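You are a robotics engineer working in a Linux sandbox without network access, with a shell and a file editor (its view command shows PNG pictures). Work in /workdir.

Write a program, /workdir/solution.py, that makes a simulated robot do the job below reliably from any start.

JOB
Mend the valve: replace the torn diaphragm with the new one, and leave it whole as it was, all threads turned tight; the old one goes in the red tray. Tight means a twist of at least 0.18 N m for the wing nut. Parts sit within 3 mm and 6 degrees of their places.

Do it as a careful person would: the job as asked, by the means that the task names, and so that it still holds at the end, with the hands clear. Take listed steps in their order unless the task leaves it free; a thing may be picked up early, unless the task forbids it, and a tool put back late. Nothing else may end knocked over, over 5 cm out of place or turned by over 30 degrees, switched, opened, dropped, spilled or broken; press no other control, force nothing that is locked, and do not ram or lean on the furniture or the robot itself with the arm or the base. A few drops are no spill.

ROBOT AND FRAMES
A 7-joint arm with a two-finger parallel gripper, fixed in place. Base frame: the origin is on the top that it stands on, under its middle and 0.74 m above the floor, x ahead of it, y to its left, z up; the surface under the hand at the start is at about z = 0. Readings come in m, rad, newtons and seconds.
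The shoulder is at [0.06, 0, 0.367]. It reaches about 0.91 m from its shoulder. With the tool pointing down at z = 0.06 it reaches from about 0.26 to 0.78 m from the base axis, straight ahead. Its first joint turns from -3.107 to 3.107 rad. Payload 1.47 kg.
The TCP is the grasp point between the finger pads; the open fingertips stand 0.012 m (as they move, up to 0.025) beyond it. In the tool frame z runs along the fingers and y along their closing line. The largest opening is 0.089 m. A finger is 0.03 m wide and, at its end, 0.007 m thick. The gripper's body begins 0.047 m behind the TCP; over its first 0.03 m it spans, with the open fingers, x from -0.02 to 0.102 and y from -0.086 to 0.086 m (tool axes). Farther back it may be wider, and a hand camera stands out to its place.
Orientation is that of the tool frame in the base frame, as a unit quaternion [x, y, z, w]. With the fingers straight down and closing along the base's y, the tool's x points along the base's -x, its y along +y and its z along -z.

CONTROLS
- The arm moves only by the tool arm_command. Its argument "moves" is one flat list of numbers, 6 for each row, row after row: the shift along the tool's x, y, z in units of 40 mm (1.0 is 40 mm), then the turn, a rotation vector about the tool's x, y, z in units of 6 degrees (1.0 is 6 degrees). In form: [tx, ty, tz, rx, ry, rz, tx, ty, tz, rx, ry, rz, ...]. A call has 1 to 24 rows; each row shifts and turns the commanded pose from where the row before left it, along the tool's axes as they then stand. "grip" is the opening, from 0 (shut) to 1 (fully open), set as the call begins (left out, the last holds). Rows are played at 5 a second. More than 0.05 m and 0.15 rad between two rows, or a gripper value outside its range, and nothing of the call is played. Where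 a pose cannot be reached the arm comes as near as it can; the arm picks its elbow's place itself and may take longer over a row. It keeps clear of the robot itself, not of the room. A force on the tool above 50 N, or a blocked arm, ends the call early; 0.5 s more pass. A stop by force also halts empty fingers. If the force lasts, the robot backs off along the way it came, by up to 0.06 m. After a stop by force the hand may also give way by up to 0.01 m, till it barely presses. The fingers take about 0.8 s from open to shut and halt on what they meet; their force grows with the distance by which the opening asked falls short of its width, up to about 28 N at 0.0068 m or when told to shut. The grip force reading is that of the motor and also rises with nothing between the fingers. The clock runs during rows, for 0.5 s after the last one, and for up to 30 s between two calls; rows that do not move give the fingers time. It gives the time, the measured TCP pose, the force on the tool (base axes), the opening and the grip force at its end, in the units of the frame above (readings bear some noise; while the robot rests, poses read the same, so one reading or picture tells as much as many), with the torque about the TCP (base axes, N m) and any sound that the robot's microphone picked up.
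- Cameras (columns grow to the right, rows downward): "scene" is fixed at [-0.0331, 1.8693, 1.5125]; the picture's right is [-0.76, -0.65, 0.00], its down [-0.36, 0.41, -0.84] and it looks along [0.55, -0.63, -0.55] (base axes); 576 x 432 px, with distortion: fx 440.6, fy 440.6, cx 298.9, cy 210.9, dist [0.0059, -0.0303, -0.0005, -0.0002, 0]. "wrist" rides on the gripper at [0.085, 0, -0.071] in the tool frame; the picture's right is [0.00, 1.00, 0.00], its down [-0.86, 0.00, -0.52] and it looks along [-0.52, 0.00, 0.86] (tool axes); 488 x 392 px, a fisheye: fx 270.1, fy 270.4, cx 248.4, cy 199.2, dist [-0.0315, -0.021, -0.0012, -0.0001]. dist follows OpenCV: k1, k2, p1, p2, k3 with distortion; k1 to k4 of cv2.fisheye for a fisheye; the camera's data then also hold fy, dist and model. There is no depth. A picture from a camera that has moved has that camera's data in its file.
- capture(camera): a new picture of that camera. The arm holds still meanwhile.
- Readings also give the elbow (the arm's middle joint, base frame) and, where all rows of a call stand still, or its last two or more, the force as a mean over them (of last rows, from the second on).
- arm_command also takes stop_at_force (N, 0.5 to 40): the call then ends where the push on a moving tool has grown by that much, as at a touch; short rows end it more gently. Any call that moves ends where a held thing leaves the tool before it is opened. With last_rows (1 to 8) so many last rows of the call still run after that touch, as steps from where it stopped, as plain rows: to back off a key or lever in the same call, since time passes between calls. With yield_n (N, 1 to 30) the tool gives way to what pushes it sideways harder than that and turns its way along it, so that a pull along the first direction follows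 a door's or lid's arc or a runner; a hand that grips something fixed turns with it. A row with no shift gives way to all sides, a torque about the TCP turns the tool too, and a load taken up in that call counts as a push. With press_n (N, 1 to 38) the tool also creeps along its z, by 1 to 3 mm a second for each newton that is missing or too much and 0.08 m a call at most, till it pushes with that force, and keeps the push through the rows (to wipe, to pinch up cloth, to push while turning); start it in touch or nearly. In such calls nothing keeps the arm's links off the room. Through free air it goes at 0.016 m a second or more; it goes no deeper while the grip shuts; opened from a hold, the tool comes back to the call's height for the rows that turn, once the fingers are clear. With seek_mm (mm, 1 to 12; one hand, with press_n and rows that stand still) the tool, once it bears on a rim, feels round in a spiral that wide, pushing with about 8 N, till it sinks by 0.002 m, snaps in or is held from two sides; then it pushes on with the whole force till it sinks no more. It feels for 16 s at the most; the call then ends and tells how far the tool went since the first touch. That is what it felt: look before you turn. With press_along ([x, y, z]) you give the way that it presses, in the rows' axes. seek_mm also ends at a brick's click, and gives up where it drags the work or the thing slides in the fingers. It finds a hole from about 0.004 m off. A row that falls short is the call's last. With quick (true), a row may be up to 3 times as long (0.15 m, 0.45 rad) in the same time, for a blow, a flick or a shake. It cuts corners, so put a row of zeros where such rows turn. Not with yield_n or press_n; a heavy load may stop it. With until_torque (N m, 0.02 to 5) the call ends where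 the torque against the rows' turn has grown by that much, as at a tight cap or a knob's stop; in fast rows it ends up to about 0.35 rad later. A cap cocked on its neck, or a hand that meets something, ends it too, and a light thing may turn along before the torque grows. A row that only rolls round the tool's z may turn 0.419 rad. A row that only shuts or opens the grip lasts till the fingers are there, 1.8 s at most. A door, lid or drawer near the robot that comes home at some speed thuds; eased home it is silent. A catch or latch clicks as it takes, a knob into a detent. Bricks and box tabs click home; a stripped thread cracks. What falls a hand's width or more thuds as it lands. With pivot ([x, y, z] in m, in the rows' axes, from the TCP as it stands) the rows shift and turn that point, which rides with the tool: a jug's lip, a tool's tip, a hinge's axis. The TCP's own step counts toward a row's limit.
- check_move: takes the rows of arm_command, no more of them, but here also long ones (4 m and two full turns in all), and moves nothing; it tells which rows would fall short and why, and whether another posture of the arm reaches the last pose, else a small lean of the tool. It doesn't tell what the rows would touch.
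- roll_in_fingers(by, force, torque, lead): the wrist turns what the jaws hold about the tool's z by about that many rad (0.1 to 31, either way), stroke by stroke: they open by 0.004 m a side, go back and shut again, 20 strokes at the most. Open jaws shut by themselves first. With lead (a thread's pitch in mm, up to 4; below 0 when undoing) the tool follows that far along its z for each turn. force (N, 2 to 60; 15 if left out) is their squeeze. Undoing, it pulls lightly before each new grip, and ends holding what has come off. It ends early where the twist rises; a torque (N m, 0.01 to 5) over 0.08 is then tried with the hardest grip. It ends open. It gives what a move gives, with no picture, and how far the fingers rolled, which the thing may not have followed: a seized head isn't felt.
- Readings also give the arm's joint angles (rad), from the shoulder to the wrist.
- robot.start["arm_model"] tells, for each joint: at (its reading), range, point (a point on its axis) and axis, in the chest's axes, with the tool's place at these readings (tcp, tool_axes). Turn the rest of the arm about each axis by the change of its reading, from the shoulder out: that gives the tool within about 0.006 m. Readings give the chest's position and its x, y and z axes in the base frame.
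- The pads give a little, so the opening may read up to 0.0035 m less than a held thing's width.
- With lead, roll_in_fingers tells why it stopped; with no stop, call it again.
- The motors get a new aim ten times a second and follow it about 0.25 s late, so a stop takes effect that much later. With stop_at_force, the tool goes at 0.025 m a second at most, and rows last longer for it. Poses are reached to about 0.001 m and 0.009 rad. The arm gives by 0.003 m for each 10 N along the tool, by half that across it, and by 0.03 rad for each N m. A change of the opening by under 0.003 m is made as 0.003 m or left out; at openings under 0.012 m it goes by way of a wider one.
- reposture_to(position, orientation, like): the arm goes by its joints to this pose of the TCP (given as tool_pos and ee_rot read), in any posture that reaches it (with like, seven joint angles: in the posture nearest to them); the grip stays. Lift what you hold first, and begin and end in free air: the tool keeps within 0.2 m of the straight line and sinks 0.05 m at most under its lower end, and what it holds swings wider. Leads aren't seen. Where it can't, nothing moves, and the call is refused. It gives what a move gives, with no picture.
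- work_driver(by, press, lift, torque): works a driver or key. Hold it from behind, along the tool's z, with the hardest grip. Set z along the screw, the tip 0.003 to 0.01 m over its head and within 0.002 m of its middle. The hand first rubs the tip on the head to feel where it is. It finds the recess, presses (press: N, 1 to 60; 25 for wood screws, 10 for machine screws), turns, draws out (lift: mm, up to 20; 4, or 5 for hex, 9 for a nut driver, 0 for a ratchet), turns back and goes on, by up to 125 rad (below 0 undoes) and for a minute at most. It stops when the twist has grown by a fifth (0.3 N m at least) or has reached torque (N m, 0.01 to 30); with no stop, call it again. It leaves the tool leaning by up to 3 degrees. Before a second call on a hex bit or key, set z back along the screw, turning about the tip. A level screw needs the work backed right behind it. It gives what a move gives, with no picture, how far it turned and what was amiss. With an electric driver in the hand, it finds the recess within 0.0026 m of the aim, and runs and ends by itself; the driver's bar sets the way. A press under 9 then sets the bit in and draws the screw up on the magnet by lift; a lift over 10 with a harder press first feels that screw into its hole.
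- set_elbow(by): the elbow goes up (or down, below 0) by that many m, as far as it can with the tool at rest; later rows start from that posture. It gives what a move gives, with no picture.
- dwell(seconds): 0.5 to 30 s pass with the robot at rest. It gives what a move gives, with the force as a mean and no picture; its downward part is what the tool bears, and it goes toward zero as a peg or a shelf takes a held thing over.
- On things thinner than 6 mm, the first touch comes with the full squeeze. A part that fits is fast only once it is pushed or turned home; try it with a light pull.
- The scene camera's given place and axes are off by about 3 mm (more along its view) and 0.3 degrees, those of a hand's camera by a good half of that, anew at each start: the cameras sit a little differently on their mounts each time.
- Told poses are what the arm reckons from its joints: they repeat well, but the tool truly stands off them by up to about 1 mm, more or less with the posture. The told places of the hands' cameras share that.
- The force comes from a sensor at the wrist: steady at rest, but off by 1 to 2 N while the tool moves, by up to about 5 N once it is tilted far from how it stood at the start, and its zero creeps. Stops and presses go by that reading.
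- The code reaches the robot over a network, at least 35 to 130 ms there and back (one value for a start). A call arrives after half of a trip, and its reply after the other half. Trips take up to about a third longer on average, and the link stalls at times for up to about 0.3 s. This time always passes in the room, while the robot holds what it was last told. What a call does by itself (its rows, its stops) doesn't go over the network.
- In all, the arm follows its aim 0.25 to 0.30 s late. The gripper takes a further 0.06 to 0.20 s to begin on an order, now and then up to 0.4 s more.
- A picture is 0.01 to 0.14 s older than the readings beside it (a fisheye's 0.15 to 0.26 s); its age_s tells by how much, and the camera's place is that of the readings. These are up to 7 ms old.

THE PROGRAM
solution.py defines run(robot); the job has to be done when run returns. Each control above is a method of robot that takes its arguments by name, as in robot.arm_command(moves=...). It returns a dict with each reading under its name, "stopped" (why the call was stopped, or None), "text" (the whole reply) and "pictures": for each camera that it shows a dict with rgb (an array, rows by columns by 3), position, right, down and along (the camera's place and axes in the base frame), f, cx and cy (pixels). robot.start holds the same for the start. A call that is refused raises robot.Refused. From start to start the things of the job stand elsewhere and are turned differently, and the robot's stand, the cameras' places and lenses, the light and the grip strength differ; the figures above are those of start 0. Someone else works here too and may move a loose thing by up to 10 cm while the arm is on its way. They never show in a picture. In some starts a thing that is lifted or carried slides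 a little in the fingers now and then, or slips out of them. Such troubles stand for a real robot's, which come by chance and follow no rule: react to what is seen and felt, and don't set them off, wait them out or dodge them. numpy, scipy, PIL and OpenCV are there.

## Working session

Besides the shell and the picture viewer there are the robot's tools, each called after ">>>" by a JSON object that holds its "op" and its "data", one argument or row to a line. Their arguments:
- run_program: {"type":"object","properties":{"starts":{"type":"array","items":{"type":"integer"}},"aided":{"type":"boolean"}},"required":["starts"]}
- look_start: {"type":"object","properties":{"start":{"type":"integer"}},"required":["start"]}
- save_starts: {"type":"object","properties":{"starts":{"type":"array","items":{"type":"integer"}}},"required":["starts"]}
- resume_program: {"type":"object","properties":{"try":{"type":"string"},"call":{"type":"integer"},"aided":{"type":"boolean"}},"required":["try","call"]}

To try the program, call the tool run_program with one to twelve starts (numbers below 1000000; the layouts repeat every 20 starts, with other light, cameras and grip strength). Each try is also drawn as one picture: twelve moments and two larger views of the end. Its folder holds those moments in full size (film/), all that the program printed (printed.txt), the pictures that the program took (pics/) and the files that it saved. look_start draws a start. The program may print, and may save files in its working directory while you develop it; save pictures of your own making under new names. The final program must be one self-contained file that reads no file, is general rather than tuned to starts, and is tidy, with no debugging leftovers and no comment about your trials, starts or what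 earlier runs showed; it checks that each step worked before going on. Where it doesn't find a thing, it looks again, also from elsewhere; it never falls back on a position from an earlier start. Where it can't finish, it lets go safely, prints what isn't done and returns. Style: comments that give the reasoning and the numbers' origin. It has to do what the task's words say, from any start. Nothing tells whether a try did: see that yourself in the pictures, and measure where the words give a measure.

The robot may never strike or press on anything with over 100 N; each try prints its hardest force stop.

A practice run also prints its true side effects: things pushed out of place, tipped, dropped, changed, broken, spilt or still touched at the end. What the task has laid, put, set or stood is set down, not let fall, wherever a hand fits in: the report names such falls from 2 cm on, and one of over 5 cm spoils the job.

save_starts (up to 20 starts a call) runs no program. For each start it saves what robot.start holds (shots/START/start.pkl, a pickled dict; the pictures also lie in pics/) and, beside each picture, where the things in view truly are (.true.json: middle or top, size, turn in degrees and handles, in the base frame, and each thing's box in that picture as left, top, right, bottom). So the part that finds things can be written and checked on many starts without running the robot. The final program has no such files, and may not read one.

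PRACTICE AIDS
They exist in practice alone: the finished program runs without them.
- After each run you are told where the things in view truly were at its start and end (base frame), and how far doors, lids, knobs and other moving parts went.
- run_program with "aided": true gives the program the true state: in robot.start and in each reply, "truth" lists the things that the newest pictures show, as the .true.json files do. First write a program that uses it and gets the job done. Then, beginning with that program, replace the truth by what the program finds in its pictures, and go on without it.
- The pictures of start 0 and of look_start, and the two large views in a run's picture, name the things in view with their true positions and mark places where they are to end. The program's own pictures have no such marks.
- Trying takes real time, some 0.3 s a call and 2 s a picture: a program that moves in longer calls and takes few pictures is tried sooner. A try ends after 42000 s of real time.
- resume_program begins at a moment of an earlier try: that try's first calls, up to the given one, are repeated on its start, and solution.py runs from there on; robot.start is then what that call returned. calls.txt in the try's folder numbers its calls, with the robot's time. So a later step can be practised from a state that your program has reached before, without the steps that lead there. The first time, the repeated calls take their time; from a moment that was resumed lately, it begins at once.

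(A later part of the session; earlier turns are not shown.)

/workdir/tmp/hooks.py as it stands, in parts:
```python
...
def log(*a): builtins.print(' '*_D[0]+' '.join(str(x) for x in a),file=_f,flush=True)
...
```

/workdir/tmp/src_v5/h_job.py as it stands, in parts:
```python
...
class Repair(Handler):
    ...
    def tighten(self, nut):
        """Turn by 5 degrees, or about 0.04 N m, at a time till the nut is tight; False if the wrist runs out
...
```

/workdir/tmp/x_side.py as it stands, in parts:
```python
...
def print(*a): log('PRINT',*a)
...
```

>>> {"op": "run_program", "data": {
  "starts": [100,101,102,103,104,105,106,107,108,109,110,111]
}}

```text
start 100: the program ran to its end; ended at 1333 s after 649 calls; force stops 0; side effects: none; picture: runs/034_start100/film.png
truly, at the start (base frame, m): fill valve body middle [0.546, -0.027, 0.043], turned 138.0 degrees; new diaphragm middle [0.331, -0.037, 0.013], turned 180.0 degrees; valve bonnet middle [0.546, -0.027, 0.079], turned 138.0 degrees; clamp bracket middle [0.546, -0.027, 0.072], turned 138.0 degrees; solenoid coil middle [0.549, -0.024, 0.09], turned 138.0 degrees; wing nut middle [0.514, 0.001, 0.083], turned 138.0 degrees; coil cap middle [0.546, -0.027, 0.112], turned 138.0 degrees; scrap top [0.29, -0.215, 0.004], turned 180.0 degrees; red tray middle [0.29, -0.215, 0.013], turned 180.0 degrees; valve leaflet middle [0.53, -0.43, 0.133], turned 180.0 degrees; white spares tray middle [0.331, -0.037, 0.006], turned 180.0 degrees
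truly, at the end (base frame, m): fill valve body middle [0.545, -0.028, 0.043], turned 138.0 degrees; valve bonnet middle [0.545, -0.028, 0.079], turned 145.0 degrees; clamp bracket middle [0.546, -0.028, 0.072], turned 138.0 degrees; solenoid coil middle [0.549, -0.024, 0.09], turned 139.0 degrees; wing nut middle [0.577, -0.056, 0.083], turned 53.0 degrees; wing nut middle [0.513, 0.001, 0.083], turned -103.0 degrees; coil cap middle [0.545, -0.028, 0.112], turned 130.0 degrees; torn diaphragm middle [0.326, -0.179, 0.013], turned 70.0 degrees; scrap top [0.292, -0.211, 0.004], turned -179.0 degrees; red tray middle [0.292, -0.211, 0.013], turned -179.0 degrees; white spares tray middle [0.331, -0.037, 0.006], turned 180.0 degrees; valve leaflet middle [0.53, -0.43, 0.133], turned 180.0 degrees
Setback: the bracket has slipped out of the fingers.
The valve is mended.

start 101: the program ran to its end; ended at 1321 s after 613 calls; force stops 0; side effects: none; picture: runs/034_start101/film.png
truly, at the start (base frame, m): fill valve body middle [0.393, -0.123, 0.043], turned -175.0 degrees; new diaphragm middle [0.219, -0.113, 0.013], turned -150.0 degrees; clamp bracket middle [0.393, -0.123, 0.072], turned -175.0 degrees; solenoid coil middle [0.393, -0.118, 0.09], turned -175.0 degrees; wing nut middle [0.436, -0.119, 0.083], turned -175.0 degrees; wing nut middle [0.351, -0.127, 0.083], turned -175.0 degrees; coil cap middle [0.393, -0.123, 0.112], turned -175.0 degrees; scrap top [0.19, -0.315, 0.004], turned 180.0 degrees; white spares tray middle [0.219, -0.113, 0.006], turned -150.0 degrees; grey work tray middle [0.68, -0.26, 0.008], turned 180.0 degrees
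truly, at the end (base frame, m): fill valve body middle [0.392, -0.122, 0.043], turned -175.0 degrees; valve bonnet middle [0.391, -0.123, 0.079], turned -171.0 degrees; clamp bracket middle [0.392, -0.123, 0.072], turned -175.0 degrees; solenoid coil middle [0.391, -0.118, 0.09], turned -175.0 degrees; wing nut middle [0.434, -0.119, 0.083], turned -147.0 degrees; wing nut middle [0.349, -0.126, 0.083], turned -137.0 degrees; coil cap middle [0.391, -0.123, 0.112], turned -165.0 degrees; torn diaphragm middle [0.228, -0.319, 0.013], turned -153.0 degrees; scrap top [0.19, -0.315, 0.004], turned 180.0 degrees; red tray middle [0.19, -0.315, 0.013], turned 180.0 degrees; valve leaflet middle [0.442, -0.533, 0.133], turned -179.0 degrees; white spares tray middle [0.219, -0.113, 0.006], turned -150.0 degrees
The valve is mended.

start 102: the program ran to its end; ended at 1325 s after 636 calls; force stops 0; side effects: none; picture: runs/034_start102/film.png
truly, at the start (base frame, m): fill valve body middle [0.435, -0.013, 0.043], turned -173.0 degrees; new diaphragm middle [0.277, 0.0, 0.013], turned 178.0 degrees; valve bonnet middle [0.435, -0.013, 0.079], turned -173.0 degrees; clamp bracket middle [0.435, -0.013, 0.072], turned -173.0 degrees; solenoid coil middle [0.435, -0.008, 0.09], turned -173.0 degrees; wing nut middle [0.478, -0.007, 0.083], turned -173.0 degrees; wing nut middle [0.393, -0.018, 0.083], turned -173.0 degrees; coil cap middle [0.435, -0.013, 0.112], turned -173.0 degrees; scrap top [0.24, -0.165, 0.004], turned 180.0 degrees; valve leaflet middle [0.48, -0.38, 0.133], turned 180.0 degrees; red tray middle [0.24, -0.165, 0.013], turned 180.0 degrees; white spares tray middle [0.277, 0.0, 0.006], turned 178.0 degrees
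truly, at the end (base frame, m): fill valve body middle [0.434, -0.012, 0.043], turned -173.0 degrees; valve bonnet middle [0.434, -0.013, 0.079], turned -179.0 degrees; clamp bracket middle [0.433, -0.012, 0.072], turned -173.0 degrees; solenoid coil middle [0.433, -0.007, 0.09], turned -173.0 degrees; wing nut middle [0.476, -0.007, 0.083], turned -108.0 degrees; wing nut middle [0.391, -0.018, 0.083], turned -117.0 degrees; coil cap middle [0.434, -0.013, 0.112], turned -170.0 degrees; torn diaphragm middle [0.272, -0.16, 0.013], turned -127.0 degrees; scrap top [0.24, -0.165, 0.004], turned 180.0 degrees; red tray middle [0.24, -0.165, 0.013], turned 180.0 degrees; valve leaflet middle [0.48, -0.38, 0.133], turned 180.0 degrees; white spares tray middle [0.277, 0.0, 0.006], turned 178.0 degrees
The valve is mended.

start 103: the program ran to its end; ended at 1390 s after 675 calls; force stops 0; side effects: none; picture: runs/034_start103/film.png
truly, at the start (base frame, m): fill valve body middle [0.449, -0.11, 0.043], turned 142.0 degrees; new diaphragm middle [0.223, -0.134, 0.013], turned -147.0 degrees; valve bonnet middle [0.449, -0.11, 0.079], turned 142.0 degrees; clamp bracket middle [0.449, -0.11, 0.072], turned 142.0 degrees; solenoid coil middle [0.452, -0.106, 0.09], turned 142.0 degrees; wing nut middle [0.483, -0.136, 0.083], turned 142.0 degrees; wing nut middle [0.415, -0.084, 0.083], turned 142.0 degrees; coil cap middle [0.449, -0.11, 0.112], turned 142.0 degrees; scrap top [0.189, -0.311, 0.004], turned 180.0 degrees; white spares tray middle [0.223, -0.134, 0.006], turned -147.0 degrees; grey work tray middle [0.696, -0.249, 0.008], turned -179.0 degrees
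truly, at the end (base frame, m): fill valve body middle [0.448, -0.111, 0.043], turned 142.0 degrees; valve bonnet middle [0.449, -0.112, 0.079], turned 141.0 degrees; clamp bracket middle [0.449, -0.112, 0.072], turned 142.0 degrees; solenoid coil middle [0.452, -0.108, 0.09], turned 144.0 degrees; wing nut middle [0.482, -0.137, 0.083], turned -136.0 degrees; wing nut middle [0.414, -0.085, 0.083], turned -130.0 degrees; coil cap middle [0.449, -0.112, 0.112], turned 144.0 degrees; torn diaphragm middle [0.214, -0.31, 0.013], turned 31.0 degrees; scrap top [0.189, -0.311, 0.004], turned 180.0 degrees; red tray middle [0.189, -0.311, 0.013], turned 180.0 degrees; white spares tray middle [0.223, -0.134, 0.006], turned -147.0 degrees; valve leaflet middle [0.462, -0.53, 0.133], turned 176.0 degrees
Setback: the coil has slipped out of the fingers.
The valve is mended.

start 104: the program ran to its end; ended at 1334 s after 645 calls; force stops 0; side effects: none; picture: runs/034_start104/film.png
truly, at the start (base frame, m): fill valve body middle [0.46, -0.109, 0.043], turned 142.0 degrees; new diaphragm middle [0.276, -0.034, 0.013], turned -168.0 degrees; valve bonnet middle [0.46, -0.109, 0.079], turned 142.0 degrees; clamp bracket middle [0.46, -0.109, 0.072], turned 142.0 degrees; solenoid coil middle [0.463, -0.105, 0.09], turned 142.0 degrees; wing nut middle [0.494, -0.135, 0.083], turned 142.0 degrees; wing nut middle [0.426, -0.083, 0.083], turned 142.0 degrees; coil cap middle [0.46, -0.109, 0.112], turned 142.0 degrees; scrap top [0.24, -0.215, 0.004], turned 180.0 degrees; valve leaflet middle [0.503, -0.431, 0.133], turned -179.0 degrees; red tray middle [0.24, -0.215, 0.013], turned 180.0 degrees; white spares tray middle [0.276, -0.034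, 0.006], turned -168.0 degrees
truly, at the end (base frame, m): fill valve body middle [0.458, -0.11, 0.043], turned 142.0 degrees; valve bonnet middle [0.458, -0.11, 0.079], turned 147.0 degrees; clamp bracket middle [0.458, -0.109, 0.072], turned 142.0 degrees; solenoid coil middle [0.461, -0.105, 0.09], turned 143.0 degrees; wing nut middle [0.492, -0.136, 0.083], turned -126.0 degrees; wing nut middle [0.424, -0.083, 0.083], turned -124.0 degrees; coil cap middle [0.458, -0.11, 0.112], turned 139.0 degrees; torn diaphragm middle [0.273, -0.217, 0.013], turned 45.0 degrees; scrap top [0.24, -0.215, 0.004], turned 180.0 degrees; red tray middle [0.24, -0.215, 0.013], turned 180.0 degrees; valve leaflet middle [0.503, -0.431, 0.133], turned -179.0 degrees; white spares tray middle [0.276, -0.034, 0.006], turned -168.0 degrees
Setback: the first wing nut has slipped out of the fingers.
The valve is mended.

start 105: the program ran to its end; ended at 1314 s after 641 calls; force stops 0; side effects: none; picture: runs/034_start105/film.png
truly, at the start (base frame, m): fill valve body middle [0.414, -0.134, 0.043], turned 131.0 degrees; new diaphragm middle [0.22, -0.065, 0.013], turned 154.0 degrees; clamp bracket middle [0.414, -0.134, 0.072], turned 131.0 degrees; solenoid coil middle [0.417, -0.131, 0.09], turned 131.0 degrees; wing nut middle [0.442, -0.167, 0.083], turned 131.0 degrees; wing nut middle [0.385, -0.102, 0.083], turned 131.0 degrees; coil cap middle [0.414, -0.134, 0.112], turned 131.0 degrees; scrap top [0.19, -0.265, 0.004], turned 180.0 degrees; white spares tray middle [0.22, -0.065, 0.006], turned 154.0 degrees; grey work tray middle [0.68, -0.21, 0.008], turned 180.0 degrees; red tray middle [0.19, -0.265, 0.013], turned 180.0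 degrees
truly, at the end (base frame, m): fill valve body middle [0.412, -0.134, 0.043], turned 131.0 degrees; valve bonnet middle [0.412, -0.133, 0.079], turned 136.0 degrees; clamp bracket middle [0.411, -0.133, 0.072], turned 130.0 degrees; solenoid coil middle [0.415, -0.131, 0.09], turned 131.0 degrees; wing nut middle [0.44, -0.166, 0.083], turned -144.0 degrees; wing nut middle [0.383, -0.101, 0.083], turned -128.0 degrees; coil cap middle [0.412, -0.133, 0.112], turned 115.0 degrees; torn diaphragm middle [0.225, -0.261, 0.013], turned 32.0 degrees; scrap top [0.19, -0.265, 0.004], turned 180.0 degrees; red tray middle [0.19, -0.265, 0.013], turned 180.0 degrees; valve leaflet middle [0.479, -0.479, 0.133], turned -179.0 degrees; white spares tray middle [0.219, -0.065, 0.006], turned 154.0 degrees
Setback: the bracket has moved.
The valve is mended.

start 106: the program ran to its end; ended at 1436 s after 670 calls; force stops 1, the hardest at 50 N; side effects: none; picture: runs/034_start106/film.png
truly, at the start (base frame, m): fill valve body middle [0.52, -0.079, 0.043], turned 139.0 degrees; new diaphragm middle [0.332, -0.141, 0.013], turned 172.0 degrees; valve bonnet middle [0.52, -0.079, 0.079], turned 139.0 degrees; clamp bracket middle [0.52, -0.079, 0.072], turned 139.0 degrees; solenoid coil middle [0.524, -0.076, 0.09], turned 139.0 degrees; wing nut middle [0.553, -0.107, 0.083], turned 139.0 degrees; wing nut middle [0.488, -0.051, 0.083], turned 139.0 degrees; coil cap middle [0.52, -0.079, 0.112], turned 139.0 degrees; scrap top [0.29, -0.315, 0.004], turned 180.0 degrees; red tray middle [0.29, -0.315, 0.013], turned 180.0 degrees; white spares tray middle [0.332, -0.141, 0.006], turned 172.0 degrees
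truly, at the end (base frame, m): fill valve body middle [0.519, -0.08, 0.043], turned 139.0 degrees; valve bonnet middle [0.519, -0.08, 0.079], turned 145.0 degrees; clamp bracket middle [0.52, -0.08, 0.072], turned 139.0 degrees; solenoid coil middle [0.522, -0.077, 0.09], turned 139.0 degrees; wing nut middle [0.551, -0.108, 0.083], turned -120.0 degrees; wing nut middle [0.486, -0.052, 0.083], turned -126.0 degrees; coil cap middle [0.519, -0.08, 0.112], turned 122.0 degrees; torn diaphragm middle [0.324, -0.317, 0.013], turned 40.0 degrees; scrap top [0.29, -0.315, 0.004], turned 180.0 degrees; red tray middle [0.29, -0.315, 0.013], turned 180.0 degrees; valve leaflet middle [0.53, -0.53, 0.133], turned 180.0 degrees; white spares tray middle [0.332, -0.141, 0.006], turned 172.0 degrees
Setback: the bracket has slipped out of the fingers.
Setback: the first wing nut is not where it was.
The valve is mended.

start 107: the program ran to its end; ended at 1323 s after 634 calls; force stops 0; side effects: none; picture: runs/034_start107/film.png
truly, at the start (base frame, m): fill valve body middle [0.355, -0.064, 0.043], turned -121.0 degrees; new diaphragm middle [0.187, -0.079, 0.013], turned 175.0 degrees; valve bonnet middle [0.355, -0.064, 0.079], turned -121.0 degrees; clamp bracket middle [0.355, -0.064, 0.072], turned -121.0 degrees; solenoid coil middle [0.351, -0.061, 0.09], turned -121.0 degrees; wing nut middle [0.377, -0.027, 0.083], turned -121.0 degrees; wing nut middle [0.333, -0.101, 0.083], turned -121.0 degrees; coil cap middle [0.355, -0.064, 0.112], turned -121.0 degrees; scrap top [0.14, -0.265, 0.004], turned -180.0 degrees; valve leaflet middle [0.406, -0.48, 0.133], turned 178.0 degrees; white spares tray middle [0.187, -0.079, 0.006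], turned 175.0 degrees; red tray middle [0.14, -0.265, 0.013], turned -180.0 degrees
truly, at the end (base frame, m): fill valve body middle [0.354, -0.063, 0.043], turned -121.0 degrees; valve bonnet middle [0.354, -0.062, 0.079], turned -126.0 degrees; clamp bracket middle [0.354, -0.062, 0.072], turned -121.0 degrees; solenoid coil middle [0.349, -0.059, 0.09], turned -121.0 degrees; wing nut middle [0.331, -0.1, 0.083], turned 48.0 degrees; coil cap middle [0.354, -0.062, 0.112], turned -118.0 degrees; torn diaphragm middle [0.173, -0.261, 0.013], turned -157.0 degrees; scrap top [0.14, -0.265, 0.004], turned -180.0 degrees; red tray middle [0.14, -0.265, 0.013], turned -180.0 degrees; valve leaflet middle [0.406, -0.48, 0.133], turned 178.0 degrees; white spares tray middle [0.187, -0.079, 0.006], turned 175.0 degrees
The valve is mended.

start 108: the program ran to its end; ended at 1298 s after 624 calls; force stops 0; side effects: none; picture: runs/034_start108/film.png
truly, at the start (base frame, m): fill valve body middle [0.497, -0.133, 0.043], turned 165.0 degrees; new diaphragm middle [0.328, -0.172, 0.013], turned 164.0 degrees; valve bonnet middle [0.497, -0.133, 0.079], turned 165.0 degrees; clamp bracket middle [0.497, -0.133, 0.072], turned 165.0 degrees; solenoid coil middle [0.498, -0.128, 0.09], turned 165.0 degrees; wing nut middle [0.539, -0.144, 0.083], turned 165.0 degrees; wing nut middle [0.456, -0.121, 0.083], turned 165.0 degrees; coil cap middle [0.497, -0.133, 0.112], turned 165.0 degrees; scrap top [0.29, -0.315, 0.004], turned 180.0 degrees; white spares tray middle [0.328, -0.172, 0.006], turned 164.0 degrees; red tray middle [0.29, -0.315, 0.013], turned 180.0 degrees; valve leaflet middle [0.549, -0.533, 0.133], turned 178.0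 degrees
truly, at the end (base frame, m): fill valve body middle [0.496, -0.132, 0.043], turned 164.0 degrees; valve bonnet middle [0.496, -0.132, 0.079], turned 166.0 degrees; clamp bracket middle [0.496, -0.132, 0.072], turned 164.0 degrees; solenoid coil middle [0.498, -0.127, 0.09], turned 165.0 degrees; wing nut middle [0.538, -0.144, 0.083], turned -135.0 degrees; wing nut middle [0.455, -0.121, 0.083], turned -136.0 degrees; coil cap middle [0.496, -0.132, 0.112], turned 172.0 degrees; torn diaphragm middle [0.325, -0.297, 0.013], turned -139.0 degrees; scrap top [0.29, -0.315, 0.004], turned 180.0 degrees; red tray middle [0.29, -0.315, 0.013], turned 180.0 degrees; white spares tray middle [0.328, -0.172, 0.006], turned 164.0 degrees; valve leaflet middle [0.549, -0.533, 0.133], turned 178.0 degrees
The valve is mended.

start 109: the program ran to its end; ended at 1305 s after 629 calls; force stops 0; side effects: none; picture: runs/034_start109/film.png
truly, at the start (base frame, m): fill valve body middle [0.534, -0.232, 0.043], turned 151.0 degrees; new diaphragm middle [0.344, -0.183, 0.013], turned -175.0 degrees; valve bonnet middle [0.534, -0.232, 0.079], turned 151.0 degrees; clamp bracket middle [0.534, -0.232, 0.072], turned 151.0 degrees; solenoid coil middle [0.536, -0.228, 0.09], turned 151.0 degrees; wing nut middle [0.572, -0.253, 0.083], turned 151.0 degrees; wing nut middle [0.496, -0.211, 0.083], turned 151.0 degrees; coil cap middle [0.534, -0.232, 0.112], turned 151.0 degrees; scrap top [0.29, -0.315, 0.004], turned -180.0 degrees; white spares tray middle [0.344, -0.183, 0.006], turned -175.0 degrees
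truly, at the end (base frame, m): fill valve body middle [0.533, -0.232, 0.043], turned 151.0 degrees; valve bonnet middle [0.533, -0.232, 0.079], turned 158.0 degrees; clamp bracket middle [0.533, -0.232, 0.072], turned 151.0 degrees; solenoid coil middle [0.535, -0.228, 0.09], turned 152.0 degrees; wing nut middle [0.571, -0.253, 0.083], turned -143.0 degrees; wing nut middle [0.495, -0.211, 0.083], turned -137.0 degrees; coil cap middle [0.533, -0.232, 0.112], turned 158.0 degrees; torn diaphragm middle [0.324, -0.313, 0.013], turned 40.0 degrees; scrap top [0.29, -0.315, 0.004], turned -180.0 degrees; red tray middle [0.29, -0.315, 0.013], turned -180.0 degrees; white spares tray middle [0.344, -0.183, 0.006], turned -175.0 degrees; valve leaflet middle [0.524, -0.543, 0.133], turned 180.0 degrees
The valve is mended.

start 110: the program ran to its end; ended at 1325 s after 635 calls; force stops 0; side effects: none; picture: runs/034_start110/film.png
truly, at the start (base frame, m): fill valve body middle [0.518, -0.201, 0.043], turned -158.0 degrees; new diaphragm middle [0.341, -0.156, 0.013], turned -157.0 degrees; clamp bracket middle [0.518, -0.201, 0.072], turned -158.0 degrees; solenoid coil middle [0.516, -0.196, 0.09], turned -158.0 degrees; coil cap middle [0.518, -0.201, 0.112], turned -158.0 degrees; scrap top [0.29, -0.315, 0.004], turned 180.0 degrees; red tray middle [0.29, -0.315, 0.013], turned 180.0 degrees; white spares tray middle [0.341, -0.156, 0.006], turned -157.0 degrees
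truly, at the end (base frame, m): fill valve body middle [0.518, -0.2, 0.043], turned -158.0 degrees; valve bonnet middle [0.518, -0.201, 0.079], turned -166.0 degrees; clamp bracket middle [0.517, -0.201, 0.072], turned -158.0 degrees; solenoid coil middle [0.515, -0.196, 0.09], turned -157.0 degrees; wing nut middle [0.558, -0.184, 0.083], turned -132.0 degrees; wing nut middle [0.478, -0.217, 0.083], turned -144.0 degrees; coil cap middle [0.518, -0.201, 0.112], turned -165.0 degrees; torn diaphragm middle [0.324, -0.301, 0.013], turned -141.0 degrees; scrap top [0.29, -0.315, 0.004], turned 180.0 degrees; red tray middle [0.29, -0.315, 0.013], turned 180.0 degrees; valve leaflet middle [0.53, -0.53, 0.133], turned 180.0 degrees; white spares tray middle [0.341, -0.156, 0.006], turned -157.0 degrees
The valve is mended.

start 111: the program ran to its end; ended at 1329 s after 622 calls; force stops 0; side effects: none; picture: runs/034_start111/film.png
truly, at the start (base frame, m): fill valve body middle [0.513, -0.158, 0.043], turned 169.0 degrees; new diaphragm middle [0.348, -0.07, 0.013], turned -177.0 degrees; valve bonnet middle [0.513, -0.158, 0.079], turned 169.0 degrees; clamp bracket middle [0.513, -0.158, 0.072], turned 169.0 degrees; solenoid coil middle [0.514, -0.153, 0.09], turned 169.0 degrees; wing nut middle [0.555, -0.166, 0.083], turned 169.0 degrees; wing nut middle [0.471, -0.15, 0.083], turned 169.0 degrees; coil cap middle [0.513, -0.158, 0.112], turned 169.0 degrees; scrap top [0.29, -0.265, 0.004], turned 180.0 degrees; white spares tray middle [0.348, -0.07, 0.006], turned -177.0 degrees; red tray middle [0.29, -0.265, 0.013], turned 180.0 degrees
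truly, at the end (base frame, m): fill valve body middle [0.512, -0.158, 0.043], turned 169.0 degrees; valve bonnet middle [0.512, -0.158, 0.079], turned 175.0 degrees; clamp bracket middle [0.511, -0.158, 0.072], turned 169.0 degrees; solenoid coil middle [0.513, -0.153, 0.09], turned 168.0 degrees; wing nut middle [0.554, -0.166, 0.083], turned -134.0 degrees; wing nut middle [0.47, -0.15, 0.083], turned -134.0 degrees; coil cap middle [0.512, -0.158, 0.112], turned 147.0 degrees; torn diaphragm middle [0.325, -0.241, 0.013], turned -133.0 degrees; scrap top [0.29, -0.265, 0.004], turned 180.0 degrees; red tray middle [0.29, -0.265, 0.013], turned 180.0 degrees; valve leaflet middle [0.516, -0.48, 0.133], turned 180.0 degrees; white spares tray middle [0.348, -0.07, 0.006], turned -177.0 degrees
Setback: the cap is not where it was.
The valve is mended.
```

```bash
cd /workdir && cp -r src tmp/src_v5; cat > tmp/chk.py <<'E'
import sys,glob,re
# chk.py NNN: last three twists of each nut, seating heights of the inner parts, force stops
for d in sorted(glob.glob('/workdir/runs/%s_*'%sys.argv[1])):
    L=open(d+'/log.txt').read().split('\n'); out=[]
    for i,l in enumerate(L):
        if 'tighten(' in l and '-> True' in l:
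            out.append('/'.join(re.search(r'Mz (\S+)',x).group(1)[1:] for x in L[i-3:i] if 'Mz' in x))
    ins=['%s %s'%(m.group(1)[:4],m.group(2)) for l in L for m in [re.search(r'insert\((.*?):hand\) ->.*?p \[\s*\S+\s+\S+\s+(\S+?)\s*\]',l)] if m and 'nut' not in m.group(1)]
    seats=[m.group(1) for l in L for m in [re.search(r'check_seat\(.*?\) ->\s+(\w+)',l)] if m]
    print(d[-8:],out,' '.join(ins),''.join(s[0] for s in seats),'snap' if any('snap' in l for l in L) else 'NOSNAP',[l.strip()[:14] for l in L if '50 N' in l],L[-2][:20])
E
python3 tmp/chk.py 034; grep -B12 -A6 "50 N" runs/034_start106/log.txt | cut -c1-170
```

```text
start100 ['.18/.29/.33', '.24/.25/.32'] new  77.9 plun 93.7 bonn 111.6 brac 94.5 coil 118.3 coil 118.2 cap 134.7 vvvvlvv snap [] END cpu 226
start101 ['.23/.30/.41', '.19/.27/.35'] new  78.8 plun 95.1 bonn 111.6 brac 94.8 coil 117.3 cap 133.1 vvvvvv snap [] END cpu 51
start102 ['.21/.29/.32', '.22/.29/.27'] new  76.6 plun 94.2 bonn 112.5 brac 94.6 coil 117.9 cap 133.5 vvvvvv snap [] END cpu 68
start103 ['.28/.27/.40', '.24/.34/.37'] new  78.2 plun 95.4 bonn 111.8 brac 94.8 coil 117.8 coil 117.8 cap 133.3 vvvvlvv snap [] END cpu 108
start104 ['.19/.28/.29', '.21/.24/.32'] new  79. plun 95. bonn 112.4 brac 94.4 coil 117.7 cap 133.7 vvvvvv snap [] END cpu 160
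start105 ['.19/.29/.27', '.23/.25/.27'] new  79.3 plun 94.9 bonn 112.1 brac 94.4 coil 117.3 cap 135.4 vvvvvv snap [] END cpu 130
start106 ['.20/.25/.31', '.21/.24/.30'] new  78. plun 91.5 bonn 111.6 brac 94.7 coil 118. cap 133.7 vvvvvv snap ['! c293 628.2 s'] END cpu 262
start107 ['.24/.28/.35', '.19/.32/.30'] new  78.8 plun 94.8 bonn 111.6 brac 95.3 coil 118. cap 134.3 vvvvvv snap [] END cpu 54
start108 ['.29/.26/.42', '.20/.36/.31'] new  77.3 plun 97.1 bonn 111.4 brac 94.2 coil 118. cap 133.3 vvvvvv snap [] END cpu 58
start109 ['.18/.30/.24', '.23/.27/.36'] new  78.1 plun 91.6 bonn 112.4 brac 94.8 coil 117.9 cap 134. vvvvvv snap [] END cpu 48
start110 ['.23/.30/.36', '.32/.29/.34'] new  78.5 plun 90.1 bonn 112.1 brac 94.8 coil 118.3 cap 134.7 vvvvvv snap [] END cpu 48
start111 ['.21/.32/.34', '.22/.23/.34'] new  77.4 plun 95. bonn 112.3 brac 94.8 coil 118. cap 133.4 vvvvvv snap [] END cpu 58
 c266 p23 close_on(torn diaphragm:valve) ->  p [520.  -80.7  78.4] yaw 49 lean -0 F [-0.5 -0.2  0.9] Mz 0.00 gap 8.1 
 c268 p23 lift(torn diaphragm:valve) ->  p [519.7 -80.5  89.3] yaw 49 lean -0 F [-0.1 -0.2  0. ] Mz -0.01 gap 8.1 
569s c268 > discard(torn diaphragm:hand)
 576s c271 > set_down(torn diaphragm:hand, tray)
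  c277 p24 let_go(torn diaphragm:hand) ->  p [ 324.1 -316.5   79.3] yaw -50 lean 0 F [-0.2 -0.1  0.1] Mz 0.00 gap 37.2 
  part p25 torn diaphragm True [ 0.7 -0.8] 0.0 agree 0.65 
586s c278 > find_part(new diaphragm:lost)
 c284 p28 search_part(new diaphragm:lost) -> True at [ 331.9 -140.9    4. ] tilt 0  cpu 11.0
601s c284 > pick_up(new diaphragm:loose)
 part p29 new diaphragm True [-0.2  0.3] 0.0 agree 0.72 
 c291 p29 approach(new diaphragm:lost) ->  p [ 331.7 -140.4   37. ] yaw -30 lean -0 F [-0.2  0.   0.2] Mz -0.01 gap 37.2 
 part p30 new diaphragm True [ 0.4 -0.3] 0.0 agree 0.67 
 ! c293 628.2 stopped in row 5: the force on the tool passed its limit at 50 N (the readings are from after the stop); the commanded pose is now the measured one 
 c294 p30 close_on(new diaphragm:lost) ->  p [ 331.7 -140.4   37. ] yaw -30 lean -0 F [-0.3 -0.4  0.3] Mz -0.01 gap 8.1 
 c296 p30 lift(new diaphragm:lost) ->  p [ 330.9 -140.5   49.1] yaw -30 lean -0 F [-0.3  0.1 -0.1] Mz -0.01 gap 8.1 
633s c296 > fit(new diaphragm:hand)
 valve p31 True [-0.3 -0.3] -0.03 agree 0.62
 c305 p31 press() ->  p [519.5 -80.7  78. ] yaw 49 lean 0 F [-2.5  2.1  8.7] Mz -0.01 gap 8.1 
 c305 p31 insert(new diaphragm:hand) ->  p [519.5 -80.7  78. ] yaw 49 lean 0 F [-2.5  2.1  8.7] Mz -0.01 gap 8.1 
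```

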